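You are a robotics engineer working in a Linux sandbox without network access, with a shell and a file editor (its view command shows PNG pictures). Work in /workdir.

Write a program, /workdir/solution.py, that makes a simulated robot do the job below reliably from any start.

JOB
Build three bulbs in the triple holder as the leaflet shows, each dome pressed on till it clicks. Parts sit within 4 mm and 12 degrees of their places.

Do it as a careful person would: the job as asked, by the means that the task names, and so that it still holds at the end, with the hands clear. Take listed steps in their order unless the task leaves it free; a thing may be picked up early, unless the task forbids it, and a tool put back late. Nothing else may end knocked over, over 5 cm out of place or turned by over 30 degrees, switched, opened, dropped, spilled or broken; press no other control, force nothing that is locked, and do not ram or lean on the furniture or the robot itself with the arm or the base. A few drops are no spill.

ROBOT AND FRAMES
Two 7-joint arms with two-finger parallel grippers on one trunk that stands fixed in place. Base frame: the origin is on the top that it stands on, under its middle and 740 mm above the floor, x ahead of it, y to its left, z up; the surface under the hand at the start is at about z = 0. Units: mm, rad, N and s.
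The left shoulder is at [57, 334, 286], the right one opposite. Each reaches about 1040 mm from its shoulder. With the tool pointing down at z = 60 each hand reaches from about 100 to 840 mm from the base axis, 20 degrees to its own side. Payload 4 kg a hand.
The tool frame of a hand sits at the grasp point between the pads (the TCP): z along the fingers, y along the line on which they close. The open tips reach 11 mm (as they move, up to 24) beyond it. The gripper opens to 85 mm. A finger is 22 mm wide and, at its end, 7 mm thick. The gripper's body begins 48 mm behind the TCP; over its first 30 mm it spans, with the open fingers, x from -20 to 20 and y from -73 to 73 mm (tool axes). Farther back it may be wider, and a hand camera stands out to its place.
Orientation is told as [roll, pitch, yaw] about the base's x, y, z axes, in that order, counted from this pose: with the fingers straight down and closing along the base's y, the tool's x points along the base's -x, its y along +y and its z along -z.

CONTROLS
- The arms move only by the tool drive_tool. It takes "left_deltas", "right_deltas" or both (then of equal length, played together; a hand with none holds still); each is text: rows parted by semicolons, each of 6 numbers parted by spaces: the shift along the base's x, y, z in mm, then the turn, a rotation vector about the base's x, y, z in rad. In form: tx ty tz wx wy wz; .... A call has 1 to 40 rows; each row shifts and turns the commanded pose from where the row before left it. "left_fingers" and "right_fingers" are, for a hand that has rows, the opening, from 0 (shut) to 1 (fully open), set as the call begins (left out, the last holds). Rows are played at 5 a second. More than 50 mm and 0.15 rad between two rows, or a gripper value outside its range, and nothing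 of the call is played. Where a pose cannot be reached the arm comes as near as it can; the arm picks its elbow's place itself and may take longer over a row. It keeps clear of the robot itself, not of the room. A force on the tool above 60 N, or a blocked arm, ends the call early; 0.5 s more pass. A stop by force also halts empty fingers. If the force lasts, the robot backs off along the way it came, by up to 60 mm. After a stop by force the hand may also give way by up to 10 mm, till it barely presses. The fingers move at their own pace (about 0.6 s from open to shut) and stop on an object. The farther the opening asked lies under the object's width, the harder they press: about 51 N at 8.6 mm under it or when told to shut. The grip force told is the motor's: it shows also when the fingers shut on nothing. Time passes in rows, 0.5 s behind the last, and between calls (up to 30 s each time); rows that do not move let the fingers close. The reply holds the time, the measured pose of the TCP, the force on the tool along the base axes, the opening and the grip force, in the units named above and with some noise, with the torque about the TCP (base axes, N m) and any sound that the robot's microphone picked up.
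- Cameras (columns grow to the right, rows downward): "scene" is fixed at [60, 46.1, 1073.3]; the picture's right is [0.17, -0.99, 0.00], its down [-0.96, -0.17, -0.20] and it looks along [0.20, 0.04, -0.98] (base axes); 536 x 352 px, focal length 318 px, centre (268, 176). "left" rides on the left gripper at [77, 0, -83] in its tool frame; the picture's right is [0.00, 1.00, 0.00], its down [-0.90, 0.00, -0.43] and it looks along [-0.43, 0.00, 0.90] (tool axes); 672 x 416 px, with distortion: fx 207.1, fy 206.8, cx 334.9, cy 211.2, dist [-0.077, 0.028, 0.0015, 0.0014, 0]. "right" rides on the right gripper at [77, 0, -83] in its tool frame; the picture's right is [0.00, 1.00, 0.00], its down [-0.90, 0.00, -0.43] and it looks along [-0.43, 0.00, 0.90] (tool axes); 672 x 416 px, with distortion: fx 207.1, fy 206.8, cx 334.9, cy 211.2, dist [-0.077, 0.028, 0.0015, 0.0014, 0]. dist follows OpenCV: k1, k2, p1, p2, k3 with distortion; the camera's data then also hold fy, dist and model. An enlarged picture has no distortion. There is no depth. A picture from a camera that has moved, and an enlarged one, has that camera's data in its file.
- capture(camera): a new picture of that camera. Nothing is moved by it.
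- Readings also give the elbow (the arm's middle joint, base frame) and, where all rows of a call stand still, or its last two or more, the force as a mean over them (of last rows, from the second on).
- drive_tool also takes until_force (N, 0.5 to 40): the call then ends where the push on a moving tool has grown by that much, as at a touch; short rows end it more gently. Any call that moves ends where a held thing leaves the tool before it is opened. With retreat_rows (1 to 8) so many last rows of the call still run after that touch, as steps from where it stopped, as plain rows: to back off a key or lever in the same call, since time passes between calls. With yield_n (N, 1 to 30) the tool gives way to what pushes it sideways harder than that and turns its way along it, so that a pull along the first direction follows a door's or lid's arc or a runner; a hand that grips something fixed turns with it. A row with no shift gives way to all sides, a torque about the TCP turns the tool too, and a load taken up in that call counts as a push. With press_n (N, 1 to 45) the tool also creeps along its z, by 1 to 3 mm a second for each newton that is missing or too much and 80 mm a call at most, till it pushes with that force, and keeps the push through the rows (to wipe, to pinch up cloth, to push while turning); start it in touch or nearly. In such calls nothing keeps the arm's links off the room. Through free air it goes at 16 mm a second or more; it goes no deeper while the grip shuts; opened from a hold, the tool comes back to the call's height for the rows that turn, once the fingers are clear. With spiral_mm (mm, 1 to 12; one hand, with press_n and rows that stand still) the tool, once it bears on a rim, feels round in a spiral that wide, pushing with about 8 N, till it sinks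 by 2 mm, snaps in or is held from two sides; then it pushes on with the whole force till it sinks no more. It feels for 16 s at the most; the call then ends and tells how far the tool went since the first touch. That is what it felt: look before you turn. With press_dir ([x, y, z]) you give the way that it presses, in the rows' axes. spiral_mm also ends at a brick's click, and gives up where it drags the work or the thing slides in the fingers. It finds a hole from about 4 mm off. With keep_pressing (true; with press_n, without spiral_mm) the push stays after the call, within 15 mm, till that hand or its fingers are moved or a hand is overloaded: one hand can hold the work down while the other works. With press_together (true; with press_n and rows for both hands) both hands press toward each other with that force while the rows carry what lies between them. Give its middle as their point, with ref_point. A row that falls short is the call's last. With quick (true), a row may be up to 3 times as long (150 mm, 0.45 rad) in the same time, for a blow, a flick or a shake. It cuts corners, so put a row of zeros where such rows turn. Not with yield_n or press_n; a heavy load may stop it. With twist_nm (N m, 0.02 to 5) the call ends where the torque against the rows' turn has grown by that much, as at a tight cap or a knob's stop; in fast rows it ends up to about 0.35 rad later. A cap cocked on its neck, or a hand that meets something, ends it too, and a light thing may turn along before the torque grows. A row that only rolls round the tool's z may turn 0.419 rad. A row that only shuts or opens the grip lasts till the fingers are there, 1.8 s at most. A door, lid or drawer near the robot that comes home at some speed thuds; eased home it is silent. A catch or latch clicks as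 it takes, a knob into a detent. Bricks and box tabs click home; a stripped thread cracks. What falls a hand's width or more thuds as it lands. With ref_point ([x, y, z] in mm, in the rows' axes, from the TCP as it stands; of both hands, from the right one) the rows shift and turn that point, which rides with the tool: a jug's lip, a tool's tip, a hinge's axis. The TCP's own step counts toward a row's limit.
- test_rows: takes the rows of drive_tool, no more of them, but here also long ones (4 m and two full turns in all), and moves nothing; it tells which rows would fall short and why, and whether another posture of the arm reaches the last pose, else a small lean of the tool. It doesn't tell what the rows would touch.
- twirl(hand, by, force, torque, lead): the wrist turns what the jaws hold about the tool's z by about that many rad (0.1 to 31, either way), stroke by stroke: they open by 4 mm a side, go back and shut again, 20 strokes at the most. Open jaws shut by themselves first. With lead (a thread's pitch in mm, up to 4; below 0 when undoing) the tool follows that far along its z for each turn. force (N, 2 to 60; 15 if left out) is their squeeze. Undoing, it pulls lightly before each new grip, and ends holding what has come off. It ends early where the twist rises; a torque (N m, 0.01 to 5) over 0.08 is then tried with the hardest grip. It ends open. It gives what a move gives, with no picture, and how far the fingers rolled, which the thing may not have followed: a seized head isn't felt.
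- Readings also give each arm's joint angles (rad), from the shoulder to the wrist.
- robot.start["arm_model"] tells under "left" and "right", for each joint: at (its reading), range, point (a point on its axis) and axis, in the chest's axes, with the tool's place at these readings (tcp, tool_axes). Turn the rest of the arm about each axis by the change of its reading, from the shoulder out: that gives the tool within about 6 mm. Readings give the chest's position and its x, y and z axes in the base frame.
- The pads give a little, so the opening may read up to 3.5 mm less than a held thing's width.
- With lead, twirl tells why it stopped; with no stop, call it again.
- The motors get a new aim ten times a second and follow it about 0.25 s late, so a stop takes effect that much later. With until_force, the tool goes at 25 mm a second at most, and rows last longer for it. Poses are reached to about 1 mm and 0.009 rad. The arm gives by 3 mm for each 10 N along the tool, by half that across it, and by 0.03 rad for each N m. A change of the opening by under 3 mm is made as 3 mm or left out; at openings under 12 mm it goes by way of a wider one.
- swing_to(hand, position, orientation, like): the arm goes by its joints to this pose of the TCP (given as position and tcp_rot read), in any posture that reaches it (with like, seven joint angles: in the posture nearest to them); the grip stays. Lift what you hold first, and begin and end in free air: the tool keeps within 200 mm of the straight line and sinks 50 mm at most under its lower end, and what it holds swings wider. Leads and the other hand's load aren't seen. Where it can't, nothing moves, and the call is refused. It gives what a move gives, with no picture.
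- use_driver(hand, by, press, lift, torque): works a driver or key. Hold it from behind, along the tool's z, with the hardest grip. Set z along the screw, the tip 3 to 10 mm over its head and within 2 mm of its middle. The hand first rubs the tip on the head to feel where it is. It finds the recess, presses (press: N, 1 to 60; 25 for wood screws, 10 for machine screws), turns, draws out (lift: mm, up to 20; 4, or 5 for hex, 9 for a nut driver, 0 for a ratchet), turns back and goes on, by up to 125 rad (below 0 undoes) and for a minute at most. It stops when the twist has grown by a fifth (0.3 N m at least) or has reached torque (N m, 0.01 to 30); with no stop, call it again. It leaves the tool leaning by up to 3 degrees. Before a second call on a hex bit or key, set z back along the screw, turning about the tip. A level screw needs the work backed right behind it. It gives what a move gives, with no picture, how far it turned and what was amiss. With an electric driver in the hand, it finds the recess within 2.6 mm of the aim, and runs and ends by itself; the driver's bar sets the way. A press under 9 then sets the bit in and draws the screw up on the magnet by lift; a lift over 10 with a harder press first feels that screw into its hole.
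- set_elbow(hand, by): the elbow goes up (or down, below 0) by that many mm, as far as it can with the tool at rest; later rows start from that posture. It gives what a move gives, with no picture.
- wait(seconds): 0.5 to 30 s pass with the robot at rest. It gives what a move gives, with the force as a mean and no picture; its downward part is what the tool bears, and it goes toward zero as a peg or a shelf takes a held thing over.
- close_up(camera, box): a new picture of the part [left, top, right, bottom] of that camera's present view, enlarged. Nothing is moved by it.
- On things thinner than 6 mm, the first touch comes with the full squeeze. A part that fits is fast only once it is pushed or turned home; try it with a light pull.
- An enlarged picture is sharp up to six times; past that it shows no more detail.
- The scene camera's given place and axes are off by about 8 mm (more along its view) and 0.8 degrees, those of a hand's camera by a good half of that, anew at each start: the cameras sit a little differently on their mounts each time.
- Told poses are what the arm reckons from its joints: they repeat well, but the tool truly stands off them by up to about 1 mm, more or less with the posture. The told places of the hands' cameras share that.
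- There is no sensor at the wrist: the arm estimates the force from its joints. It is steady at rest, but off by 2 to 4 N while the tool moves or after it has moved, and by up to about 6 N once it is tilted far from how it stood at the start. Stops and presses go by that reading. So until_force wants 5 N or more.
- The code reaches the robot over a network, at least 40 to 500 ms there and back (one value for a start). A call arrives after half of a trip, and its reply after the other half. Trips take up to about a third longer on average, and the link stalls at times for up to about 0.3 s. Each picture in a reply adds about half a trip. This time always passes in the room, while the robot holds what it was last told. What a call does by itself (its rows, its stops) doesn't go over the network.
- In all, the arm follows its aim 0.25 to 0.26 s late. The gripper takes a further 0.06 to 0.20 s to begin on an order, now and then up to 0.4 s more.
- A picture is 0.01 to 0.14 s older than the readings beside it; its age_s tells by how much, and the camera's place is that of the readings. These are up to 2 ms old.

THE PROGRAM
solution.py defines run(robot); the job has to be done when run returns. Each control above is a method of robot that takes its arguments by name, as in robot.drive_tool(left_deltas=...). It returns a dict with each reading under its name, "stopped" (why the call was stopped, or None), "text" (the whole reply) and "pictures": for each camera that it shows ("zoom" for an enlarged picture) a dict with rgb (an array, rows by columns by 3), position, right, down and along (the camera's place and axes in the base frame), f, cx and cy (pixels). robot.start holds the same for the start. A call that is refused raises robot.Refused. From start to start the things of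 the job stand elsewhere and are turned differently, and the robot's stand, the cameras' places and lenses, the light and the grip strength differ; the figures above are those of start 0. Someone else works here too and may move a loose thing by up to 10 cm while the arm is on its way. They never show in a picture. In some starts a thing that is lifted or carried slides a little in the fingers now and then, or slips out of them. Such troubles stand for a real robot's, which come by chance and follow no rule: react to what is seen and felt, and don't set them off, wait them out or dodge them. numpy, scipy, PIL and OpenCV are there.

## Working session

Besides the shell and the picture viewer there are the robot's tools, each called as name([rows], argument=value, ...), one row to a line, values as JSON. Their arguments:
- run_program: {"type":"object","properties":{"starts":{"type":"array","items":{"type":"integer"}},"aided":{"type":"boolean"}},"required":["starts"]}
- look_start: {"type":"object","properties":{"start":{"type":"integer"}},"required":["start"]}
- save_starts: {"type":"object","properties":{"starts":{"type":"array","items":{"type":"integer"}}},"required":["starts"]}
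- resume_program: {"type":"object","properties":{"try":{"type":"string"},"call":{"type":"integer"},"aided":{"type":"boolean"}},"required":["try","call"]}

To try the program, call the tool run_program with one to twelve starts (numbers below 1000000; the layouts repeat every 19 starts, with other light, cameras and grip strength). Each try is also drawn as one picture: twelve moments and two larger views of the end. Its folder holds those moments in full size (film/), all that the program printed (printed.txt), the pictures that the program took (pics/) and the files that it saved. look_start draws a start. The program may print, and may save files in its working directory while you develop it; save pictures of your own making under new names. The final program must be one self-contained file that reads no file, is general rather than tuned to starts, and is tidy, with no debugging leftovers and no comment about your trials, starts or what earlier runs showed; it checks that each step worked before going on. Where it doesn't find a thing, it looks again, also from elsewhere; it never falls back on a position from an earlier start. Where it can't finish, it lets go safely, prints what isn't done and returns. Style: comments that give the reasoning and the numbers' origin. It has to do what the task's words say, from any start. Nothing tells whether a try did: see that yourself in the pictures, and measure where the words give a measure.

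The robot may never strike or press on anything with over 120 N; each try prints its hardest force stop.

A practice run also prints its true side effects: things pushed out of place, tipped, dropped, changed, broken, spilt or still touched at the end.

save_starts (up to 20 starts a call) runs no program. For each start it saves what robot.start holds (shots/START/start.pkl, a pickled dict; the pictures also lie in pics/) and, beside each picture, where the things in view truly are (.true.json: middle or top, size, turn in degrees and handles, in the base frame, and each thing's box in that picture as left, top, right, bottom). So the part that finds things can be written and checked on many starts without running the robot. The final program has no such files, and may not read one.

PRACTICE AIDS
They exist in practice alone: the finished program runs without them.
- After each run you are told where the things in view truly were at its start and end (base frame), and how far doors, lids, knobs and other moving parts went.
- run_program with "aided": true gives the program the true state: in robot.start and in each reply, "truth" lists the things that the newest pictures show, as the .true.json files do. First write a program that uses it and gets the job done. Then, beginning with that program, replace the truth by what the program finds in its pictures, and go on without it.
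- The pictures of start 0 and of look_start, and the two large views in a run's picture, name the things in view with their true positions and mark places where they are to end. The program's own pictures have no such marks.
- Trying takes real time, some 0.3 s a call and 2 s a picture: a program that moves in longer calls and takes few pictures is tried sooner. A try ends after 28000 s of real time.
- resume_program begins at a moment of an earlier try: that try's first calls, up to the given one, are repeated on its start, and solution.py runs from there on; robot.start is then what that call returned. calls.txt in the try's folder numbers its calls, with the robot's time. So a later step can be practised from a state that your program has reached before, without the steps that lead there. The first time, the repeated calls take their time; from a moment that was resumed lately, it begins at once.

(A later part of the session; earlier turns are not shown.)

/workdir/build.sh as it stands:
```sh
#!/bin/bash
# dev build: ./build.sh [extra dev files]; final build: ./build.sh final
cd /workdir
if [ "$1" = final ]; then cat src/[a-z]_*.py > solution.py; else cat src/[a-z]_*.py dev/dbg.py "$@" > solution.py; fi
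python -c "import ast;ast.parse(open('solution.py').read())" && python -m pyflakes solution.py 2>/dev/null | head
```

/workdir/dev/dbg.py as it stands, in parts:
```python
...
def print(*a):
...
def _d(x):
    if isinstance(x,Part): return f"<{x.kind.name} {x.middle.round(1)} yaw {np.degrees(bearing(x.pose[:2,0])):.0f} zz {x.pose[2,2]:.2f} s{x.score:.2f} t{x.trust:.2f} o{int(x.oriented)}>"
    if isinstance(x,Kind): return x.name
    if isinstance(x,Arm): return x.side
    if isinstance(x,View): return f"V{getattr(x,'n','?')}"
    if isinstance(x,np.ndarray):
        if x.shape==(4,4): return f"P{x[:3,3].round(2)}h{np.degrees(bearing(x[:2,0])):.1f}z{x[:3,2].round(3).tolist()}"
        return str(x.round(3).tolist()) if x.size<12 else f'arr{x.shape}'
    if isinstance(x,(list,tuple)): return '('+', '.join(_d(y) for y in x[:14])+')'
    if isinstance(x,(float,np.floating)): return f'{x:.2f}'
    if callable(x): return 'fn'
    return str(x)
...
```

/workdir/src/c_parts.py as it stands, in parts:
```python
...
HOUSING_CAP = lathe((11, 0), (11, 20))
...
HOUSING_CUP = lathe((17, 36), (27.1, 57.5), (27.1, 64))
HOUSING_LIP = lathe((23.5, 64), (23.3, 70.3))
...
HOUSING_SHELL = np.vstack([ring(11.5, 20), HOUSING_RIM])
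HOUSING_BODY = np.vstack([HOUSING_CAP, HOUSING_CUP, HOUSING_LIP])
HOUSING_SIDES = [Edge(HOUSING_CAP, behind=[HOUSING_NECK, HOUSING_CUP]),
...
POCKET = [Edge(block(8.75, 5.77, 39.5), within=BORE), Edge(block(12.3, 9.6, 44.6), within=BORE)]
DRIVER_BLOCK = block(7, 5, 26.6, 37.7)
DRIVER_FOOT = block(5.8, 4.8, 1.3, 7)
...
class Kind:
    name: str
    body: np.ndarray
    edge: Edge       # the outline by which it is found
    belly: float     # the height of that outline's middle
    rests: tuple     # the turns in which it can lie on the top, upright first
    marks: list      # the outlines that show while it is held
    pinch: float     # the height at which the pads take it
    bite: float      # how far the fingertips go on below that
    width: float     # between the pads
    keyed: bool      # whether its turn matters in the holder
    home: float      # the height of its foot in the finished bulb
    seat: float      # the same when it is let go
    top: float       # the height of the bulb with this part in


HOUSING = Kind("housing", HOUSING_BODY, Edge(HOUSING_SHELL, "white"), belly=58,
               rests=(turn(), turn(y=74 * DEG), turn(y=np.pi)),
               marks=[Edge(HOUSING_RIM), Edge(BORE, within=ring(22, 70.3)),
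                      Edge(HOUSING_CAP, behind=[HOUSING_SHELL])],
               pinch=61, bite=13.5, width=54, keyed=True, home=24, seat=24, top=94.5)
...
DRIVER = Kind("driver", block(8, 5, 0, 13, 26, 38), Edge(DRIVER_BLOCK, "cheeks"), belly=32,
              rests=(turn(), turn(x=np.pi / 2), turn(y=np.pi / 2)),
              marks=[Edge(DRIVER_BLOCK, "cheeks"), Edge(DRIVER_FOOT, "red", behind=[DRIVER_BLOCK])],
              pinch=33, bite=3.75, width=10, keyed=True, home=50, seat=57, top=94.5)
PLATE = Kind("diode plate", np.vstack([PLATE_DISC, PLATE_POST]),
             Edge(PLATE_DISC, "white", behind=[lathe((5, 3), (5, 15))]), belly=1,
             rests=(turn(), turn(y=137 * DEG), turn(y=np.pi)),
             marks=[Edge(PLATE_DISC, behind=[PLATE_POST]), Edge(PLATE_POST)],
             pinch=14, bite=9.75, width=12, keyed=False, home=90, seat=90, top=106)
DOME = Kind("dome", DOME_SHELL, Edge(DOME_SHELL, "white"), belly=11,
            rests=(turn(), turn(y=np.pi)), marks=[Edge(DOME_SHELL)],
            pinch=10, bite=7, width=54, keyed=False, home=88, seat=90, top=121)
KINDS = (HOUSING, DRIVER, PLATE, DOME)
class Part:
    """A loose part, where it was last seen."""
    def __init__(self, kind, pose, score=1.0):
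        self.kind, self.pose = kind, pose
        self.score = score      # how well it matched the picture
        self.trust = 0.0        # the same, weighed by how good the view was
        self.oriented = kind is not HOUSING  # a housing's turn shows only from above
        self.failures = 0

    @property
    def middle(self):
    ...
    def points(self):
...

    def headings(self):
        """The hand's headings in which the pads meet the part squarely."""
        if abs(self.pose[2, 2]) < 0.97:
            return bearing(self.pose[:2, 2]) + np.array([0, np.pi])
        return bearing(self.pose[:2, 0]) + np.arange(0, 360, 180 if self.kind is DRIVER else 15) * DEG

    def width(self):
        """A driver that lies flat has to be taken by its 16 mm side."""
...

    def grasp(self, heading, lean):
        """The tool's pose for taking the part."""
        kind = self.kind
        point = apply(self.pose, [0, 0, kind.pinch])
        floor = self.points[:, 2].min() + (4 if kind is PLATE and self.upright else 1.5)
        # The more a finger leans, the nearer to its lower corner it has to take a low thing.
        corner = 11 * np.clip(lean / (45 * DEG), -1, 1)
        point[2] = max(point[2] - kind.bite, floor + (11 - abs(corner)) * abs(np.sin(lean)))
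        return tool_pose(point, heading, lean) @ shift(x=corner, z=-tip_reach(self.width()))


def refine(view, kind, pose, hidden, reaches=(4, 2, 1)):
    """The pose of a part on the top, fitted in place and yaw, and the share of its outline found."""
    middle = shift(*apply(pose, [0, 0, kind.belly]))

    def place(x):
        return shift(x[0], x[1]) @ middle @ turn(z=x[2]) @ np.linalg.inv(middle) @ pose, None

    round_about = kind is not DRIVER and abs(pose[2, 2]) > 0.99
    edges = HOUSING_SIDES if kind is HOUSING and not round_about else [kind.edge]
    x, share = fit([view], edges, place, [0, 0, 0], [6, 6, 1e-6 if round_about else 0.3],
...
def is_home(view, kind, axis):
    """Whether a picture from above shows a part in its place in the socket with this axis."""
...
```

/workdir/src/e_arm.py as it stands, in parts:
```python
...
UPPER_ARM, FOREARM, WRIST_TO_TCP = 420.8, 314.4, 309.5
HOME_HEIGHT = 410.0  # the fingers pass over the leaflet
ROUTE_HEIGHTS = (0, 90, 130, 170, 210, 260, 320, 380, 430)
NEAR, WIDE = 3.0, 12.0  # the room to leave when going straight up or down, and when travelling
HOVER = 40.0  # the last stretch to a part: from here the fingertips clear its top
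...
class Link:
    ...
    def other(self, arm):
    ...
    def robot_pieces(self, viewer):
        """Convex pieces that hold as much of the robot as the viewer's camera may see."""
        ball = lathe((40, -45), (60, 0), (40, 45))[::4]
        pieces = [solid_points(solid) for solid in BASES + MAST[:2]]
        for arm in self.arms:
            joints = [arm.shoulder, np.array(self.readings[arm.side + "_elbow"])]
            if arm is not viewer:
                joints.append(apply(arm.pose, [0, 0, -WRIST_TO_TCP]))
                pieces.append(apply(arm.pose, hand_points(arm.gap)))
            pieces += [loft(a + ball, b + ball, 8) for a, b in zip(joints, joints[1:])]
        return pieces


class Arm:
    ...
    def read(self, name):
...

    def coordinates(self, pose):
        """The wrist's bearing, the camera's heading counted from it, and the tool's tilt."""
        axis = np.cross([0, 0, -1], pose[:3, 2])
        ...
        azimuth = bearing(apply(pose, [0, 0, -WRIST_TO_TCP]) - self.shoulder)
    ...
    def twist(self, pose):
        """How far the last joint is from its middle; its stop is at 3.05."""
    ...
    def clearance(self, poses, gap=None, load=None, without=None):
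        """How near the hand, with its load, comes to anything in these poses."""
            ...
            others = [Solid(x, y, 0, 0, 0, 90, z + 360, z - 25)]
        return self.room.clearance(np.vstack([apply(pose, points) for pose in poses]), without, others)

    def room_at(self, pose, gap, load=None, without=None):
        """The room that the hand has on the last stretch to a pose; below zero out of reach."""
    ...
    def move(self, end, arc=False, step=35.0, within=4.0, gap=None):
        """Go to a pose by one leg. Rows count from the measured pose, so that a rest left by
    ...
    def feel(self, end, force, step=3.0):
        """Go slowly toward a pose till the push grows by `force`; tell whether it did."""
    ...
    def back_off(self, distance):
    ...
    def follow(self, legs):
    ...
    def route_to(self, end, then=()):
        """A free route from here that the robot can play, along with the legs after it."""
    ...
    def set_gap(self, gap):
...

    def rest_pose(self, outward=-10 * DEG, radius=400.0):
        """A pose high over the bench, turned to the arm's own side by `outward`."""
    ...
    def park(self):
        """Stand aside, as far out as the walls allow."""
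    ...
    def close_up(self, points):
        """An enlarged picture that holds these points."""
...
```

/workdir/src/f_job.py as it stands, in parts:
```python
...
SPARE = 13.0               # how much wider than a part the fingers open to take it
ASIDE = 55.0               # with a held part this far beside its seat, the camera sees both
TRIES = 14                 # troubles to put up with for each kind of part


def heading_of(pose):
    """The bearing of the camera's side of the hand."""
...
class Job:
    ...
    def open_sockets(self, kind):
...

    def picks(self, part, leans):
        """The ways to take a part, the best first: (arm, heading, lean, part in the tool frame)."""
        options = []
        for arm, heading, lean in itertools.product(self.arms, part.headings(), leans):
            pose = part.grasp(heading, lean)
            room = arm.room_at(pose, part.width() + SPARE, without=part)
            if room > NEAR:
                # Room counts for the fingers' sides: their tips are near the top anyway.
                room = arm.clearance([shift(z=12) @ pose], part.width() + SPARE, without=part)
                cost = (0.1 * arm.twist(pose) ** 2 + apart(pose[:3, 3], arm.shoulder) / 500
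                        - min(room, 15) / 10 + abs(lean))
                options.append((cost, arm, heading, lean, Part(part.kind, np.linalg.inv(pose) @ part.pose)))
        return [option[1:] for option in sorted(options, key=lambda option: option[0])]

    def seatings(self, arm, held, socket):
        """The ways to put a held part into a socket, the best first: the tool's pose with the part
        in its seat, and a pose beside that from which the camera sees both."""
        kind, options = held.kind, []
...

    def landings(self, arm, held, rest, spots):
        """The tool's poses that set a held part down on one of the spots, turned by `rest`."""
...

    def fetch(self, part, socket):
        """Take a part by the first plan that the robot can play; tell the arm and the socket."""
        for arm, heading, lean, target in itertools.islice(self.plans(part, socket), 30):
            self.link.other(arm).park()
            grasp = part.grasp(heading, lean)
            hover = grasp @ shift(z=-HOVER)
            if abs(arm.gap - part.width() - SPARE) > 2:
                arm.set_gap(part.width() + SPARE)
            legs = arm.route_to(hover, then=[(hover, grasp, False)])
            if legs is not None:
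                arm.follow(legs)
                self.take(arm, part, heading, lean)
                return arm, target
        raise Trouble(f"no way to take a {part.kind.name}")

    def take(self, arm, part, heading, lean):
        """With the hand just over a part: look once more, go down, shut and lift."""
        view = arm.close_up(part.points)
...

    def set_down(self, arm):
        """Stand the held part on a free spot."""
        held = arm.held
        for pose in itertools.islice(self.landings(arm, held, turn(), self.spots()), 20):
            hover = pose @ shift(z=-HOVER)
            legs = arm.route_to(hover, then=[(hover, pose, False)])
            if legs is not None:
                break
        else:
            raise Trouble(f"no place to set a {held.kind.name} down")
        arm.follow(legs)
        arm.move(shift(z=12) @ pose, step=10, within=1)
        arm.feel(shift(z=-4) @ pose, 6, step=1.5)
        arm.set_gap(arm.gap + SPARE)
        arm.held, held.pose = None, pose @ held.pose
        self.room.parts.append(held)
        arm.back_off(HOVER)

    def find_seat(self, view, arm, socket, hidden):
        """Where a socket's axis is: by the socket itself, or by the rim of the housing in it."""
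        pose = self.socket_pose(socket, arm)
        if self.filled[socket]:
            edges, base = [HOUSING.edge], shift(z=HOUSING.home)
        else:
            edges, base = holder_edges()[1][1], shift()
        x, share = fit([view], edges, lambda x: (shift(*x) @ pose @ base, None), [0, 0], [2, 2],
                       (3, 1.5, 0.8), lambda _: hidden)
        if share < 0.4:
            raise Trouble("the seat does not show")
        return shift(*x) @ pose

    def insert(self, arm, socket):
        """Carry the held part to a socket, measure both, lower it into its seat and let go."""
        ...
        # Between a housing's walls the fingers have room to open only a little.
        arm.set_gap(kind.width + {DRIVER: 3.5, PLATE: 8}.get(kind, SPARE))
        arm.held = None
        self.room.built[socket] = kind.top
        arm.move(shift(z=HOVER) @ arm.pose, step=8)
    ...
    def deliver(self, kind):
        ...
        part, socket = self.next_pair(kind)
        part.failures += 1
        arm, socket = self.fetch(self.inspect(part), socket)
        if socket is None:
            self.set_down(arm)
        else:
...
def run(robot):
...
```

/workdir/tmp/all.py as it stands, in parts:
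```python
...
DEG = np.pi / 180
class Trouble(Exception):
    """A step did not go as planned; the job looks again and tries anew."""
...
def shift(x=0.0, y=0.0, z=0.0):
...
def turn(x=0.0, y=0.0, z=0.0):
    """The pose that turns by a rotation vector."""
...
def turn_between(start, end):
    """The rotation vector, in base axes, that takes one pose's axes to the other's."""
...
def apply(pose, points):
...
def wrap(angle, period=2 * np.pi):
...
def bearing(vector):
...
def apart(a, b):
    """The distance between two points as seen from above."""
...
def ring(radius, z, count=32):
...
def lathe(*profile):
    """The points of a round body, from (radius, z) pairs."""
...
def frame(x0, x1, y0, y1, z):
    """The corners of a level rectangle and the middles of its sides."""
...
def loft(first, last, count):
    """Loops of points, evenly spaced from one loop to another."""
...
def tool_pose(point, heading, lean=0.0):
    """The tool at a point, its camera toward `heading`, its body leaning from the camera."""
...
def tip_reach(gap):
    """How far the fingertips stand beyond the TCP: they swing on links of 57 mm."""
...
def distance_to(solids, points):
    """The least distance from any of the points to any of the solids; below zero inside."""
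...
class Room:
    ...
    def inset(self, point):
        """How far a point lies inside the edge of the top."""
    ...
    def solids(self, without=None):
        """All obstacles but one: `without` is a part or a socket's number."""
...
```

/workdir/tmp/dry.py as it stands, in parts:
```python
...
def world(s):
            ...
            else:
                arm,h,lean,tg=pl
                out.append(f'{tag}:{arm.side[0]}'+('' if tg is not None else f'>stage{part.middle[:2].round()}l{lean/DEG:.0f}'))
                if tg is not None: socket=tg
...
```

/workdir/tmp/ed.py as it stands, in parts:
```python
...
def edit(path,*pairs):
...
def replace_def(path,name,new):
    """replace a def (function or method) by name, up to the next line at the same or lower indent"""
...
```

```bash
cd /workdir; python - <<'E'
import sys; sys.path.insert(0,'tmp'); from ed import *
edit('c_parts.py',
"""    rests: tuple     # the turns in which it can lie on the top, upright first
""","""    rests: tuple     # the turns in which it can lie on the top, upright first
    rights: tuple    # tilts in degrees from which it falls back upright
""",
"""               rests=(turn(), turn(y=74 * DEG), turn(y=np.pi)),
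""","""               rests=(turn(), turn(y=74 * DEG), turn(y=np.pi)), rights=(0,),
""",
"""              rests=(turn(), turn(x=np.pi / 2), turn(y=np.pi / 2)),
""","""              rests=(turn(), turn(x=np.pi / 2), turn(y=np.pi / 2)), rights=(0,),
""",
"""             rests=(turn(), turn(y=137 * DEG), turn(y=np.pi)),
""","""             rests=(turn(), turn(y=137 * DEG), turn(y=np.pi)), rights=(0, 30, 55),
""",
"""            rests=(turn(), turn(y=np.pi)), marks""","""            rests=(turn(), turn(y=np.pi)), rights=(0, 30, 50), marks""")
replace_def('c_parts.py','headings','''
    def headings(self):
        """The hand's headings in which the part can be taken."""
        if abs(self.pose[2, 2]) < 0.97:
            return bearing(self.pose[:2, 2]) + np.array([0, np.pi])
        return bearing(self.pose[:2, 0]) + np.arange(0, 360, 15) * DEG
''')
replace_def('c_parts.py','width','''
    def width(self, heading):
        """The part's width between the pads. An overturned plate has to be taken by its rim."""
        if self.kind is DRIVER:
            return np.ptp(self.points @ apply(turn(z=heading), [0, 1, 0]))
        return 42.0 if self.kind is PLATE and not self.upright else self.kind.width
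''')
edit('c_parts.py',
"""        point = apply(self.pose, [0, 0, kind.pinch])
        floor""","""        point = self.middle if kind is PLATE and not self.upright else apply(self.pose, [0, 0, kind.pinch])
        floor""",
"z=-tip_reach(self.width()))","z=-tip_reach(self.width(heading)))")
replace_def('f_job.py','picks','''
    def picks(self, part, leans):
        """The ways to take a part, the best first."""
        options = []
        for arm, heading, lean in itertools.product(self.arms, part.headings(), leans):
            pose, width = part.grasp(heading, lean), part.width(heading)
            if arm.room_at(pose, width + SPARE, without=part) > NEAR:
                # Room counts for the fingers' sides: their tips are near the top anyway.
                room = arm.clearance([shift(z=12) @ pose], width + SPARE, without=part)
                # A driver is best taken by two of its faces, and by its corners only at need.
                askew = abs(np.sin(2 * (heading - part.headings()[0]))) if part.kind is DRIVER else 0
                cost = (0.1 * arm.twist(pose) ** 2 + apart(pose[:3, 3], arm.shoulder) / 500
                        - min(room, 15) / 10 + abs(lean) + askew / 2)
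                held = Part(part.kind, np.linalg.inv(pose) @ part.pose)
                options.append((cost, Pick(arm, heading, lean, width, held)))
        return [pick for _, pick in sorted(options, key=lambda option: option[0])]
''')
replace_def('f_job.py','landings','''
    def landings(self, arm, held, width, spots, upright):
        """The tool's poses that set a held part down on one of the spots: so that it ends upright,
        or else in one of the ways in which it can lie."""
        kind = held.kind
        tilts = (np.array(kind.rights) * DEG if upright
                 else sorted({np.arccos(rest[2, 2]) for rest in kind.rests[1:]}))
        # The part's axis lies across the line on which the pads close, so a lean sets it upright.
        level = np.arctan2(-held.pose[0, 2], -held.pose[2, 2])
        for tilt in tilts:
            leans = sorted({wrap(level + tilt), wrap(level - tilt)}, key=abs)
            # A part that falls upright from a tilt can as well fall from a little higher.
            for lean, drop in itertools.product(leans, (0, 18) if upright and tilt else (0,)):
                if abs(lean) > MOST_LEAN + 0.1:
                    continue
                lying = Part(kind, tool_pose([0, 0, 0], 0, lean) @ held.pose)
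                centred = shift(*-lying.middle[:2], drop - lying.points[:, 2].min()) @ tool_pose([0, 0, 0], 0, lean)
                for spot in spots:
                    poses = [shift(*spot) @ turn(z=yaw) @ centred for yaw in np.arange(0, 360, 30) * DEG]
                    free = (pose for pose in sorted(poses, key=arm.twist)
                            if arm.room_at(pose, width + SPARE, held.points) > NEAR)
                    yield from itertools.islice(free, 3)
''')
replace_def('f_job.py','plans','''
    def deliveries(self, part, sockets):
        """The picks that take a standing part straight to one of the sockets, with that socket."""
        picks = [pick for pick in self.picks(part, [0.0]) if pick.width < part.kind.width + 1]
        for socket, pick in itertools.product(sockets, picks):
            if self.seatings(pick.arm, pick.held, socket):
                yield pick, socket

    def removals(self, part, upright):
        """The picks that take a part to a free spot, and leave it upright there or lying."""
        spots = self.spots()
        for pick in self.picks(part, np.linspace(-MOST_LEAN, MOST_LEAN, 21)):
            if any(True for _ in self.landings(pick.arm, pick.held, pick.width, spots, upright)):
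                yield pick, None

    def plans(self, part, socket):
        """What to do with a part, the best first. One that can't go straight to a socket is stood
        on a free spot; one that can't be stood up from where it lies is first laid down elsewhere."""
        if part.upright and part.oriented:
            sockets = sorted(self.open_sockets(part.kind), key=lambda other: other != socket)
            yield from itertools.islice(self.deliveries(part, sockets), 12)
        yield from itertools.islice(self.removals(part, upright=True), 30)
        if not part.upright:
            yield from itertools.islice(self.removals(part, upright=False), 12)
''')
replace_def('f_job.py','fetch','''
    def fetch(self, part, socket):
        """Take a part by the first plan that the robot can play; tell the arm and the socket."""
        for pick, target in self.plans(part, socket):
            arm = pick.arm
            self.link.other(arm).park()
            grasp = part.grasp(pick.heading, pick.lean)
            hover = grasp @ shift(z=-HOVER)
            if abs(arm.gap - pick.width - SPARE) > 2:
                arm.set_gap(pick.width + SPARE)
            legs = arm.route_to(hover, then=[(hover, grasp, False)])
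            if legs is not None:
                arm.follow(legs)
                self.take(part, pick)
                return arm, target
        raise Trouble(f"no way to take a {part.kind.name}")
''')
replace_def('f_job.py','take','''
    def take(self, part, pick):
        """With the hand just over a part: look once more, go down, shut and lift."""
        arm, kind = pick.arm, part.kind
        view = arm.close_up(part.points)
        pose, share = refine(view, kind, part.pose, view.robot)
        if share < 0.4 or apart(pose[:3, 3], part.pose[:3, 3]) > 4:
            raise Trouble(f"a {kind.name} has moved")
        heading = pick.heading + turn_between(part.pose, pose)[2]
        part.pose = pose
        grasp = part.grasp(heading, pick.lean)
        if arm.feel(grasp, 12, step=5):
            raise Trouble(f"the fingers met something beside a {kind.name}")
        if np.linalg.norm(arm.pose[:3, 3] - grasp[:3, 3]) > 1.5:
            arm.move(grasp, within=1.2)
        # A thin dome gets about two thirds of the full grip. The pads give by up to 3.5 mm.
        arm.set_gap(pick.width - 5.5 if kind is DOME else 0)
        if not kind.width - 4.5 < arm.gap < pick.width + 2:
            arm.set_gap(pick.width + SPARE)
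            raise Trouble(f"the fingers did not get a {kind.name}")
        self.room.parts.remove(part)
        held = np.linalg.inv(arm.pose) @ part.pose
        # The pads have pushed it to their middle.
        arm.held = Part(kind, shift(y=-apply(held, [0, 0, kind.pinch])[1]) @ held)
        arm.held.failures = part.failures
        arm.move(shift(z=25) @ arm.pose, step=10)
''')
replace_def('f_job.py','set_down','''
    def set_down(self, arm):
        """Put the held part on a free spot, if possible on one from where it can go on."""
        held, spots = arm.held, self.spots()

        def landed(pose, upright):
            part = Part(held.kind, pose @ held.pose)
            if upright and not part.upright:
                part.pose = shift(*part.middle[:2])
            part.failures = held.failures
            return part

        def leads_on(part):
            return any(self.deliveries(part, self.open_sockets(part.kind)) if part.upright
                       else self.removals(part, upright=True))

        for choosy, upright in ((True, True), (True, False), (False, True), (False, False)):
            for pose in itertools.islice(self.landings(arm, held, arm.gap, spots, upright), 18):
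                part, hover = landed(pose, upright), shift(z=12) @ pose
                if choosy and not leads_on(part):
                    continue
                legs = arm.route_to(hover, then=[(hover, pose, False)])
                if legs is not None:
                    arm.follow(legs)
                    arm.feel(shift(z=-4) @ pose, 6, step=1.5)
                    arm.let_go(arm.gap + SPARE)
                    self.room.parts.append(part)
                    arm.back_off(HOVER)
                    return
        raise Trouble(f"no place to set a {held.kind.name} down")
''')
edit('f_job.py',
"""        arm.set_gap(kind.width + {DRIVER: 3.5, PLATE: 8}.get(kind, SPARE))
        arm.held = None
""","""        arm.let_go(kind.width + {DRIVER: 3.5, PLATE: 8}.get(kind, SPARE))
""",
"""TRIES = 14 ""","""MOST_LEAN = 75 * DEG       # beyond this the wrist would touch the top
TRIES = 14 """,
"""def heading_of(pose):""","""# A way to take a part: `held` is the part as it will then sit in the tool frame.
Pick = namedtuple("Pick", "arm heading lean width held")


def heading_of(pose):""",
"""        part.failures += 1
        arm, socket""","""        part.failures += 1
        if part.failures > TRIES:
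            raise Trouble(f"a {kind.name} can't be brought to its socket")
        arm, socket""")
edit('e_arm.py',
"""    def rest_pose(self""","""    def let_go(self, gap):
        self.held = None
        self.set_gap(gap)

    def rest_pose(self""")
s=open('src/f_job.py').read().replace('\n\n\n# A way to take','\n\n# A way to take'); open('src/f_job.py','w').write(s)
s=open('dev/dbg.py').read().replace("    if isinstance(x,Kind)","    if isinstance(x,Pick): return f'Pick({x.arm.side} h{x.heading/DEG:.0f} l{x.lean/DEG:.0f} w{x.width:.1f})'\n    if isinstance(x,Kind)"); open('dev/dbg.py','w').write(s)
s=open('tmp/dry.py').read().replace("arm,h,lean,tg=pl","(arm,h,lean,w,_),tg=pl").replace("l{lean/DEG:.0f}'","l{lean/DEG:.0f}w{w:.0f}'"); open('tmp/dry.py','w').write(s)
E
./build.sh; cat > tmp/t5.py <<'E'
__name__='x'; exec(open('/workdir/tmp/dry.py').read())
job=world(3); room=job.room; rng=np.random.default_rng(0)
room.built=[94.5]*3
for kind in KINDS:
  job.filled=[KINDS.index(kind)]*3
  for ri,rest in enumerate(kind.rests):
    if ri==0: continue
    o=[]
    for k in range(8):
        while True:
            xy=rng.uniform([80,-600],[450,300]); 
            if distance_to(room.solids(),np.array([[*xy,5]]))>35 and room.inset(xy)>60: break
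        P=turn(z=rng.uniform(0,6.28))@rest; p=Part(kind,P); p.pose=shift(*xy-p.middle[:2],-p.points[:,2].min())@P
        room.parts.append(p); t=time.time()
        a=next(job.removals(p,True),None); b=None if a else next(job.removals(p,False),None)
        if a:
            pk=a[0]; L=next(job.landings(pk.arm,pk.held,pk.width,job.spots(),True)); o.append(f'U{pk.lean/DEG:.0f}>{np.degrees(np.arcsin(L[2,0])):.0f}/t{np.degrees(np.arccos(min(1,(L@pk.held.pose)[2,2]))):.0f}({time.time()-t:.0f}s)')
        else: o.append(('relay' if b else 'NONE')+f'{xy.round()}({time.time()-t:.0f}s)')
        room.parts.remove(p)
    print(kind.name,ri,*o,flush=True)
E
(python tmp/dry.py 1 2 8 10 14 15 17 > tmp/d1.txt 2>&1 & timeout 500 python tmp/t5.py > tmp/d2.txt 2>&1; wait); cat tmp/d1.txt tmp/d2.txt
```

```text
1 [ 300. -224.] 91 ho:r ho:r ho:r>stage[ 165. -236.]l-22w54 dr:r dr:r dr:r>stage[ 501. -496.]l0w16 di:r di:r di:r do:r do:r do:l 4
2 [ 300. -172.] 91 ho:l ho:l ho:l dr:l dr:r dr:r>stage[ 145. -254.]l-30w16 di:r di:r di:r do:r do:l do:l 3
8 [ 304. -176.] 91 ho:l ho:l ho:l dr:r>stage[ 353. -249.]l-7w16 dr:r dr:r>stage[  86. -419.]l-30w16 di:r di:r di:r>stage[ 137. -248.]l-30w12 do:r do:l do:r 6
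10 [300. -76.] 91 ho:l ho:l ho:l>stage[ 82. 194.]l-22w54 dr:r dr:r>stage[ 483. -365.]l23w10 dr:r>stage[ 208. -485.]l-7w10 di:r di:l di:r do:r do:l do:l 6
14 [ 300. -180.] 91 ho:r ho:r ho:r dr:r dr:r dr:r>stage[ 188. -351.]l-30w16 di:r di:r di:r do:r do:l do:r 3
15 [ 252. -176.] 89 ho:l ho:l ho:r dr:r>stage[ 147. -269.]l-37w16 dr:r>stage[ 122. -441.]l-22w16 dr:r>stage[  61. -256.]l-37w18 di:l di:r di:r>stage[ 142. -205.]l-30w12 do:l do:l do:l 6
17 [ 248. -128.] 91 ho:l ho:l ho:l>stage[ 36. 201.]l-22w54 dr:r>stage[ 322. -222.]l0w16 dr:l dr:r di:r di:r>stage[ 126. -470.]l-22w12 di:r>stage[  19. -221.]l-30w12 do:r do:r do:r 7
housing 1 U-30>-44/t88(3s) U0>74/t148(3s) U-30>-44/t88(3s) U0>74/t148(2s) U0>74/t148(2s) relay[ 347. -127.](2s) NONE[111. 149.](2s) NONE[ 136. -195.](2s)
housing 2 relay[154. 248.](2s) relay[119. -34.](5s) relay[123.  56.](5s) relay[ 438. -587.](4s) relay[443. 261.](5s) relay[440. 201.](5s) relay[ 346. -586.](4s) relay[104. 157.](5s)
driver 1 U15>75/t150(2s) NONE[ 134. -234.](2s) U38>52/t105(3s) U23>67/t135(3s) relay[ 367. -322.](2s) relay[381.   1.](2s) U15>75/t150(2s) NONE[328.  43.](2s)
driver 2 U60>30/t60(2s) U23>67/t135(2s) NONE[ 112. -244.](2s) U30>60/t120(2s) U23>67/t135(2s) U23>67/t135(3s) relay[148. 267.](2s) U23>67/t135(2s)
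diode plate 1 U8>74/t156(2s) relay[112.  38.](2s) U8>74/t156(3s) NONE[ 163. -274.](2s) NONE[131.  33.](2s) U8>74/t156(2s) U8>74/t156(2s) U15>67/t171(1s)
diode plate 2 relay[125. 240.](3s) U45>80/t145(4s) NONE[ 143. -247.](2s) U45>80/t145(3s) U45>80/t145(5s) relay[ 330. -273.](4s) U45>80/t145(5s) relay[344.  45.](6s)
dome 1 U52>78/t155(3s) U52>78/t155(3s) U52>78/t155(4s) relay[151. 278.](2s) relay[  95. -425.](2s) U52>78/t155(4s) relay[385.  13.](6s) relay[360.  22.](6s)
```

```bash
cd /workdir; sed -i 's/level = np.arctan2(-held.pose\[0, 2\], -held.pose\[2, 2\])/level = np.arctan2(held.pose[0, 2], -held.pose[2, 2])/' src/f_job.py; ./build.sh; (python tmp/dry.py 1 2 8 10 14 15 17 > tmp/d1.txt 2>&1 & timeout 500 python tmp/t5.py > tmp/d2.txt 2>&1; wait); cat tmp/d1.txt tmp/d2.txt
```

```text
1 [ 300. -224.] 91 ho:r ho:r ho:r>stage[ 165. -236.]l-22w54 dr:r dr:r dr:r>stage[ 501. -496.]l0w16 di:r di:r di:r do:r do:r do:l 5
2 [ 300. -172.] 91 ho:l ho:l ho:l dr:l dr:r dr:r>stage[ 145. -254.]l-30w16 di:r di:r di:r do:r do:l do:l 3
8 [ 304. -176.] 91 ho:l ho:l ho:l dr:r>stage[ 353. -249.]l-7w16 dr:r dr:r>stage[  86. -419.]l-30w16 di:r di:r di:r>stage[ 137. -248.]l-30w12 do:r do:l do:r 6
10 [300. -76.] 91 ho:l ho:l ho:l>stage[ 82. 194.]l-22w54 dr:r dr:r>stage[ 483. -365.]l23w10 dr:r>stage[ 208. -485.]l-7w10 di:r di:l di:r do:r do:l do:l 7
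14 [ 300. -180.] 91 ho:r ho:r ho:r dr:r dr:r dr:r>stage[ 188. -351.]l-30w16 di:r di:r di:r do:r do:l do:r 3
15 [ 252. -176.] 89 ho:l ho:l ho:r dr:r>stage[ 147. -269.]l-37w16 dr:r>stage[ 122. -441.]l-22w16 dr:r>stage[  61. -256.]l-37w18 di:l di:r di:r>stage[ 142. -205.]l-30w12 do:l do:l do:l 6
17 [ 248. -128.] 91 ho:l ho:l ho:l>stage[ 36. 201.]l-22w54 dr:r>stage[ 322. -222.]l0w16 dr:l dr:r di:r di:r>stage[ 126. -470.]l-22w12 di:r>stage[  19. -221.]l-30w12 do:r do:r do:r 8
housing 1 U0>74/t0(2s) U0>74/t0(2s) U0>74/t0(2s) relay[126.   4.](2s) U0>74/t0(2s) relay[ 347. -127.](2s) NONE[111. 149.](2s) NONE[ 136. -195.](2s)
housing 2 relay[154. 248.](3s) relay[119. -34.](6s) relay[123.  56.](5s) relay[ 438. -587.](4s) relay[443. 261.](5s) relay[440. 201.](6s) relay[ 346. -586.](4s) relay[104. 157.](5s)
driver 1 relay[380. -96.](2s) NONE[ 134. -234.](2s) U-15>75/t0(2s) U-15>75/t0(2s) relay[ 367. -322.](2s) relay[381.   1.](2s) U-15>75/t0(3s) NONE[328.  43.](2s)
driver 2 U60>-30/t0(2s) U45>-45/t0(2s) NONE[ 112. -244.](2s) U-30>60/t0(2s) relay[401. -29.](3s) U-15>75/t0(2s) U-30>60/t0(2s) U-15>75/t0(2s)
diode plate 1 U38>-44/t55(7s) relay[112.  38.](2s) U-7>74/t55(2s) NONE[ 163. -274.](2s) NONE[131.  33.](2s) U-7>74/t55(5s) U-7>74/t55(5s) relay[364. -86.](5s)
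diode plate 2 U-45>80/t55(2s) relay[343. -88.](7s) NONE[ 143. -247.](2s) relay[127.  54.](16s) relay[ 338. -305.](12s) relay[ 330. -273.](4s) relay[372. -99.](8s) relay[344.  45.](6s)
dome 1 U75>-55/t50(9s) relay[136. -69.](10s) relay[384. -74.](8s) relay[151. 278.](2s) relay[  95. -425.](2s) relay[ 384. -248.](11s) relay[385.  13.](6s) relay[360.  22.](6s)
```

```bash
cd /workdir; python - <<'E'
import sys; sys.path.insert(0,'tmp'); from ed import *
replace_def('c_parts.py','headings','''
    def headings(self):
        """The hand's headings to try; the first meets the part squarely."""
        along = self.pose[:2, 0] if abs(self.pose[2, 2]) > 0.97 else self.pose[:2, 2]
        steps = np.arange(0, 360, 15) * DEG
        if self.kind is HOUSING and abs(self.pose[2, 2]) < 0.97:
            # Taken more askew than this, its cone would squirt out of the fingers.
            steps = steps[np.abs(np.sin(steps)) < 0.6]
        return bearing(along) + steps
''')
replace_def('c_parts.py','width','')
replace_def('c_parts.py','grasp','''
    def grasp(self, heading, lean):
        """The tool's pose for taking the part, and the part's width between the pads there."""
        kind, points = self.kind, self.points
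        # An overturned plate has to be taken by its rim; a standing one by its post, over the disc.
        point = self.middle if kind is PLATE and not self.upright else apply(self.pose, [0, 0, kind.pinch])
        floor = points[:, 2].min() + (4 if kind is PLATE and self.upright else 1.5)
        # The more a finger leans, the nearer to its lower corner it has to take a low thing.
        corner = 11 * np.clip(lean / (45 * DEG), -1, 1)
        point[2] = max(point[2] - kind.bite, floor + (11 - abs(corner)) * abs(np.sin(lean)))
        x, y, z = apply(turn(z=-heading), points - point).T
        between = y[(np.abs(x) < 12) & (z > 0)]
        width = np.ptp(between)
        return (tool_pose(point, heading, lean) @ shift(corner, width / 2 - between.max(), -tip_reach(width)),
                width)

    def level(self):
        """For a part posed in the tool frame, the hand's lean that sets it upright."""
        return np.arctan2(self.pose[0, 2], -self.pose[2, 2])
''')
edit('c_parts.py',"HOUSING_BODY = np.vstack([HOUSING_CAP, HOUSING_CUP, HOUSING_LIP])","HOUSING_BODY = np.vstack([HOUSING_CAP, HOUSING_CUP, ring(22, 47), ring(23.3, 70.3)])",
"""        self.failures = 0
""","""        self.failures = 0
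        self.lean = 0.0         # of the hand that took it
""")
s=open('src/c_parts.py').read().replace('\n\n\n    def grasp','\n\n    def grasp'); open('src/c_parts.py','w').write(s)
replace_def('f_job.py','picks','''
    def picks(self, part, leans):
        """The ways to take a part, the best first."""
        options, headings = [], part.headings()
        for heading, lean in itertools.product(headings, leans):
            pose, width = part.grasp(heading, lean)
            held = Part(part.kind, np.linalg.inv(pose) @ part.pose)
            held.lean = lean
            # A driver is best taken by two of its faces, and by its corners only at need.
            askew = abs(np.sin(2 * (heading - headings[0]))) if part.kind is DRIVER or not part.upright else 0
            for arm in self.arms:
                if arm.room_at(pose, width + SPARE, without=part) > NEAR:
                    # Room counts for the fingers' sides: their tips are near the top anyway.
                    room = arm.clearance([shift(z=12) @ pose], width + SPARE, without=part)
                    cost = (0.1 * arm.twist(pose) ** 2 + apart(pose[:3, 3], arm.shoulder) / 500
                            - min(room, 15) / 10 + lean ** 2 + held.level() ** 2 + askew / 2)
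                    options.append((cost, Pick(arm, heading, width, held)))
        return [pick for _, pick in sorted(options, key=lambda option: option[0])]
''')
replace_def('f_job.py','landings','''
    def landings(self, arm, held, width, spots, upright):
        """The tool's poses that set a held part down on one of the spots: so that it ends upright,
        or else lying."""
        kind = held.kind
        square = abs(held.pose[1, 2]) < 0.1  # its axis lies across the line on which the pads close
        if upright:
            # A part that falls upright from a tilt can as well fall from a little higher.
            ways = [(held.level() + side * tilt * DEG, drop) for tilt in kind.rights for drop in (0, 18, 40)
                    for side in (1, -1) if square and (tilt or (drop, side) == (0, 1))]
        elif kind is HOUSING and square:
            ways = [(held.level() + side * LYING, 0) for side in (1, -1)]
        else:
            ways = [(held.lean, 0)]
        for lean, drop in ways:
            if abs(wrap(lean)) > MOST_LEAN:
                continue
            tool = tool_pose([0, 0, 0], 0, lean)
            landed = Part(kind, tool @ held.pose)
            centred = shift(*-landed.middle[:2], drop - landed.points[:, 2].min()) @ tool
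            for spot in spots:
                poses = [shift(*spot) @ turn(z=yaw) @ centred for yaw in np.arange(0, 360, 30) * DEG]
                free = (pose for pose in sorted(poses, key=arm.twist)
                        if arm.room_at(pose, width + SPARE, held.points) > NEAR)
                yield from itertools.islice(free, 3)
''')
edit('c_parts.py',"turn(y=74 * DEG)","turn(y=LYING)","""DRIVER_BLOCK = ""","""LYING = 74 * DEG  # a toppled housing rests on its cap and its band
DRIVER_BLOCK = """)
edit('f_job.py','"arm heading lean width held"','"arm heading width held"',
"grasp = part.grasp(pick.heading, pick.lean)","grasp, _ = part.grasp(pick.heading, pick.held.lean)",
"grasp = part.grasp(heading, pick.lean)","grasp, _ = part.grasp(heading, pick.held.lean)",
"""        held = np.linalg.inv(arm.pose) @ part.pose
        # The pads have pushed it to their middle.
        arm.held = Part(kind, shift(y=-apply(held, [0, 0, kind.pinch])[1]) @ held)
        arm.held.failures = part.failures
""","""        arm.held, arm.held.failures = pick.held, part.failures
        # The pads have pushed it to their middle, wherever the hand stood along their line.
        aside = apply(np.linalg.inv(grasp), arm.pose[:3, 3])[1]
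        arm.held.pose = shift(y=aside) @ np.linalg.inv(arm.pose) @ part.pose
""",
"np.linspace(-MOST_LEAN, MOST_LEAN, 21)","np.arange(-60, 70, 7.5) * DEG",
"MOST_LEAN = 75 * DEG ","MOST_LEAN = 72 * DEG ")
edit('e_arm.py',"""        return self.room.clearance(np.vstack([apply(pose, points) for pose in poses]), without, others)
""","""        clouds = [apply(pose, points) for pose in poses]
        # A leaning hand brings the forearm low.
        clouds += [self.forearm(pose) for pose in poses[::3] if pose[2, 2] > -0.9]
        return self.room.clearance(np.vstack(clouds), without, others)
""",
"""    def coordinates(self, pose):""",'''    def forearm(self, pose):
        """Points over the forearm's lower half, with the elbow up."""
        joints, wrist = self.joints(pose), apply(pose, [0, 0, -WRIST_TO_TCP])
        if joints is None:
            return wrist[None]
        elbow = self.shoulder + apply(turn(z=-self.outward * joints[0]) @ turn(y=joints[1]), [0, 0, UPPER_ARM])
        return loft(wrist + BALL, (wrist + elbow) / 2 + BALL, 4)

    def coordinates(self, pose):''',
"""        ball = lathe((40, -45), (60, 0), (40, 45))[::4]
""","",
"loft(a + ball, b + ball, 8)","loft(a + BALL, b + BALL, 8)",
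"""HOME_HEIGHT = 410.0""","""BALL = lathe((40, -45), (60, 0), (40, 45))[::4]  # holds a joint of the arm
HOME_HEIGHT = 410.0""")
s=open('dev/dbg.py').read().replace("l{x.lean/DEG","l{x.held.lean/DEG"); open('dev/dbg.py','w').write(s)
s=open('tmp/dry.py').read().replace("(arm,h,lean,w,_),tg=pl","(arm,h,w,hh),tg=pl; lean=hh.lean"); open('tmp/dry.py','w').write(s)
s=open('tmp/t5.py').read().replace("pk.lean","pk.held.lean"); open('tmp/t5.py','w').write(s)
E
./build.sh; (python tmp/dry.py 1 2 8 10 14 15 17 > tmp/d1.txt 2>&1 & timeout 560 python tmp/t5.py > tmp/d2.txt 2>&1; wait); cat tmp/d1.txt tmp/d2.txt
```

```text
1 [ 300. -224.] 91 ho:r ho:r ho:r>stage[ 165. -236.]l-22w54 dr:r dr:r dr:r>stage[ 501. -496.]l0w16 di:r di:r di:r do:r do:r do:l 4
2 [ 300. -172.] 91 ho:l ho:l ho:l dr:l dr:r dr:r>stage[ 145. -254.]l-30w16 di:r di:r di:r do:r do:l do:l 3
8 [ 304. -176.] 91 ho:l ho:l ho:l dr:r>stage[ 353. -249.]l-7w16 dr:r dr:r>stage[  86. -419.]l-30w16 di:r di:r di:r>stage[ 137. -248.]l-30w12 do:r do:l do:r 6
10 [300. -76.] 91 ho:l ho:l ho:l>stage[ 82. 194.]l-22w54 dr:r dr:r>stage[ 483. -365.]l22w10 dr:r>stage[ 208. -485.]l-7w10 di:r di:l di:r do:r do:l do:l 6
14 [ 300. -180.] 91 ho:r ho:r ho:r dr:r dr:r dr:r>stage[ 188. -351.]l-30w16 di:r di:r di:r do:r do:l do:r 3
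15 [ 252. -176.] 89 ho:l ho:l ho:r dr:r>stage[ 147. -269.]l-38w16 dr:r>stage[ 122. -441.]l-22w16 dr:r>stage[  61. -256.]l-38w18 di:l di:r di:r>stage[ 142. -205.]l-30w12 do:l do:l do:l 6
17 [ 248. -128.] 91 ho:l ho:l ho:l>stage[ 36. 201.]l-22w54 dr:r>stage[ 322. -222.]l0w16 dr:l dr:r di:r di:r>stage[ 126. -470.]l-22w12 di:r>stage[  19. -221.]l-30w12 do:r do:r do:r 7
housing 1 U-30>44/t0(2s) U22>-52/t0(3s) U-30>44/t0(2s) relay[126.   4.](3s) U-38>37/t0(3s) relay[ 347. -127.](3s) relay[111. 149.](2s) relay[ 136. -195.](2s)
housing 2 relay[154. 248.](2s) NONE[119. -34.](13s) NONE[123.  56.](12s) relay[ 438. -587.](4s) NONE[443. 261.](10s) relay[440. 201.](6s) relay[ 346. -586.](4s) relay[104. 157.](7s)
driver 1 relay[380. -96.](6s) relay[ 134. -234.](2s) U-30>60/t0(3s) U-30>60/t0(3s) relay[ 367. -322.](5s) relay[381.   1.](6s) U45>-45/t0(5s) relay[328.  43.](6s)
driver 2 U60>-30/t0(3s) U45>-45/t0(4s) relay[ 112. -244.](2s) U-30>60/t0(2s) relay[401. -29.](7s) U-30>60/t0(3s) U-30>60/t0(2s) U-30>60/t0(3s)
diode plate 1 U38>-45/t55(6s) relay[112.  38.](6s) U-15>67/t55(4s) NONE[ 163. -274.](2s) relay[131.  33.](6s) U38>-45/t55(6s) U45>-37/t55(5s) U22>-60/t55(5s)
diode plate 2 relay[125. 240.](2s) relay[343. -88.](6s) NONE[ 143. -247.](2s) relay[127.  54.](5s) relay[ 338. -305.](6s) relay[ 330. -273.](4s) relay[372. -99.](6s) relay[344.  45.](5s)
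dome 1 U68>-63/t50(4s) U68>-63/t50(6s) relay[384. -74.](7s) relay[151. 278.](2s) relay[  95. -425.](2s) U68>-63/t50(4s) relay[385.  13.](5s) relay[360.  22.](5s)
```

```bash
cd /workdir; python - <<'E'
import sys; sys.path.insert(0,'tmp'); from ed import *
edit('f_job.py',"""        elif kind is HOUSING and square:
            ways = [(held.level() + side * LYING, 0) for side in (1, -1)]
        else:
            ways = [(held.lean, 0)]
""","""        else:
            # A housing that stood on its head is tipped far enough to fall on its side.
            tipped = kind is HOUSING and abs(wrap(held.level() - held.lean)) > 170 * DEG
            ways = [(held.lean + side * 55 * DEG, 0) for side in (1, -1) if tipped] + [(held.lean, 0)]
""")
edit('c_parts.py',"turn(y=LYING)","turn(y=74 * DEG)","""LYING = 74 * DEG  # a toppled housing rests on its cap and its band
""","")
E
./build.sh
```

```text
(no output)
```

run_program(starts=[34,36,27])

```text
start 34: the program ran to its end; ended at 931 s after 565 calls; force stops 0; side effects: none; picture: runs/018_start34/film.png
truly, at the start (base frame, mm): bulb housing middle [135.0, -18.0, 35.0], turned -171.0 degrees; lamp driver middle [147.0, -269.0, 19.0], turned -168.0 degrees; diode plate middle [142.0, -205.0, 8.0], turned 121.0 degrees; bulb housing middle [142.0, -120.0, 35.0], turned 139.0 degrees; lamp driver middle [61.0, -256.0, 19.0], turned 34.0 degrees; diode plate middle [344.0, -424.0, 8.0], turned -149.0 degrees; bulb housing middle [189.0, 74.0, 35.0], turned -55.0 degrees; diode plate middle [376.0, -272.0, 8.0], turned 85.0 degrees; bulb dome middle [371.0, -189.0, 16.0], turned -91.0 degrees; bulb dome middle [435.0, 201.0, 16.0], turned 161.0 degrees; bulb dome middle [358.0, 68.0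, 16.0], turned -166.0 degrees; leaflet middle [542.0, -157.0, 133.0], turned -86.0 degrees; driver board block middle [200.0, -450.0, 9.0], turned -90.0 degrees
truly, at the end (base frame, mm): bulb housing middle [250.0, -175.0, 59.0], turned -90.0 degrees; lamp driver middle [250.0, -176.0, 69.0], turned -90.0 degrees; diode plate middle [142.0, -205.0, 8.0], turned 121.0 degrees; bulb housing middle [250.0, -265.0, 59.0], turned 90.0 degrees; lamp driver middle [61.0, -256.0, 19.0], turned 34.0 degrees; diode plate middle [344.0, -424.0, 8.0], turned -149.0 degrees; bulb housing middle [250.0, -85.0, 59.0], turned -91.0 degrees; lamp driver middle [250.0, -85.0, 69.0], turned 90.0 degrees; diode plate middle [376.0, -272.0, 8.0], turned 85.0 degrees; bulb dome middle [371.0, -189.0, 16.0], turned -91.0 degrees; bulb dome middle [435.0, 201.0, 16.0], turned 161.0 degrees; bulb dome middle [358.0, 68.0, 16.0], turned -166.0 degrees; driver board block middle [200.0, -450.0, 9.0], turned -90.0 degrees
302 Trying again: the left arm fell 27 mm short.
460 Trying again: a driver has moved.
496 Trying again: a driver has moved.
535 Trying again: a driver has moved.
572 Trying again: a driver has moved.
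607 Trying again: a driver has moved.
643 Trying again: a driver has moved.
682 Trying again: a driver has moved.
720 Trying again: a driver has moved.
757 Trying again: a driver has moved.
795 Trying again: a driver has moved.
830 Trying again: a driver has moved.
868 Trying again: a driver has moved.
905 Trying again: a driver has moved.
922 Stopped: a driver can't be brought to its socket.
filled [1, 2, 2] views 101 calls 346 cpu 61 wall 755

start 36: the program ran to its end; ended at 614 s after 458 calls; force stops 0; side effects: none; picture: runs/018_start36/film.png
truly, at the start (base frame, mm): bulb housing middle [36.0, 201.0, 35.0], turned 115.0 degrees; lamp driver middle [322.0, -222.0, 19.0], turned -77.0 degrees; diode plate middle [19.0, -221.0, 8.0], turned -104.0 degrees; bulb housing middle [370.0, 158.0, 35.0], turned 13.0 degrees; lamp driver middle [344.0, -172.0, 19.0], turned -153.0 degrees; diode plate middle [391.0, -460.0, 8.0], turned 9.0 degrees; bulb housing middle [170.0, -198.0, 35.0], turned -65.0 degrees; lamp driver middle [297.0, -403.0, 19.0], turned 166.0 degrees; bulb dome middle [111.0, -5.0, 16.0], turned 178.0 degrees; bulb dome middle [130.0, -84.0, 16.0], turned -91.0 degrees; bulb dome middle [346.0, 16.0, 16.0], turned -126.0 degrees; leaflet middle [505.0, -175.0, 133.0], turned -90.0 degrees; housing board middle [210.0, 170.0, 11.0], turned -90.0 degrees
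truly, at the end (base frame, mm): bulb housing middle [250.0, -35.0, 59.0], turned 90.0 degrees; lamp driver middle [250.0, -35.0, 69.0], turned -90.0 degrees; diode plate middle [477.0, 152.0, 8.0], turned -104.0 degrees; bulb housing middle [250.0, -124.0, 59.0], turned -89.0 degrees; diode plate middle [250.0, -124.0, 98.0], turned 80.0 degrees; bulb housing middle [250.0, -215.0, 59.0], turned -91.0 degrees; diode plate middle [360.0, 150.0, 8.0], turned -54.0 degrees; bulb dome middle [111.0, -5.0, 16.0], turned 178.0 degrees; bulb dome middle [130.0, -84.0, 16.0], turned -91.0 degrees; bulb dome middle [346.0, 16.0, 16.0], turned -126.0 degrees; housing board middle [210.0, 170.0, 11.0], turned -90.0 degrees; leaflet middle [505.0, -175.0, 133.0], turned -90.0 degrees
599 Trying again: no free way for the right arm.
601 Trying again: no free way for the right arm.
603 Trying again: no free way for the right arm.
606 Trying again: no free way for the right arm.
606 Trying again: no free way for the right arm.
606 Trying again: no free way for the right arm.
606 Trying again: no free way for the right arm.
606 Trying again: no free way for the right arm.
606 Trying again: no free way for the right arm.
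606 Trying again: no free way for the right arm.
606 Trying again: no free way for the right arm.
606 Trying again: no free way for the right arm.
606 Trying again: no free way for the right arm.
606 Trying again: no free way for the right arm.
606 Stopped: no free way for the right arm.
606 The right hand stays where it is: no free way for the right arm.
filled [2, 3, 2] views 66 calls 262 cpu 41 wall 532

start 27: the program ran to its end; ended at 521 s after 352 calls; force stops 0; side effects: none; picture: runs/018_start27/film.png
truly, at the start (base frame, mm): bulb housing middle [383.0, 158.0, 35.0], turned 59.0 degrees; diode plate middle [396.0, -325.0, 8.0], turned -152.0 degrees; bulb housing middle [445.0, 284.0, 35.0], turned -93.0 degrees; lamp driver middle [353.0, -249.0, 19.0], turned 119.0 degrees; diode plate middle [390.0, -447.0, 8.0], turned 30.0 degrees; bulb housing middle [139.0, -4.0, 35.0], turned -158.0 degrees; lamp driver middle [316.0, -409.0, 19.0], turned -47.0 degrees; diode plate middle [137.0, -248.0, 8.0], turned 70.0 degrees; bulb dome middle [68.0, 165.0, 16.0], turned -110.0 degrees; bulb dome middle [422.0, -214.0, 16.0], turned -139.0 degrees; bulb dome middle [537.0, 74.0, 16.0], turned 100.0 degrees; housing board middle [224.0, 62.0, 11.0], turned -114.0 degrees; leaflet middle [593.0, -264.0, 133.0], turned -87.0 degrees
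truly, at the end (base frame, mm): bulb housing middle [300.0, -174.0, 59.0], turned 91.0 degrees; lamp driver middle [300.0, -85.0, 69.0], turned 90.0 degrees; diode plate middle [301.0, -174.0, 98.0], turned -121.0 degrees; bulb housing middle [300.0, -85.0, 59.0], turned -88.0 degrees; diode plate middle [301.0, -265.0, 100.0], turned 61.0 degrees; bulb housing middle [300.0, -265.0, 59.0], turned -90.0 degrees; diode plate middle [137.0, -248.0, 8.0], turned 70.0 degrees; bulb dome middle [68.0, 165.0, 16.0], turned -110.0 degrees; bulb dome middle [422.0, -214.0, 16.0], turned -139.0 degrees; bulb dome middle [537.0, 74.0, 16.0], turned 100.0 degrees; housing board middle [224.0, 62.0, 11.0], turned -114.0 degrees; driver board block middle [250.0, -450.0, 9.0], turned -90.0 degrees
477 Trying again: a diode plate is not in its place.
520 Trying again: no free way for the right arm.
520 Trying again: no free way for the right arm.
520 Trying again: no free way for the right arm.
520 Trying again: no free way for the right arm.
520 Trying again: no free way for the right arm.
520 Trying again: no free way for the right arm.
520 Trying again: no free way for the right arm.
520 Trying again: no free way for the right arm.
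520 Trying again: no free way for the right arm.
520 Trying again: no free way for the right arm.
520 Trying again: no free way for the right arm.
520 Trying again: no free way for the right arm.
520 Trying again: no free way for the right arm.
520 Stopped: no free way for the right arm.
520 The right hand stays where it is: no free way for the right arm.
filled [2, 3, 2] views 68 calls 219 cpu 34 wall 444
```

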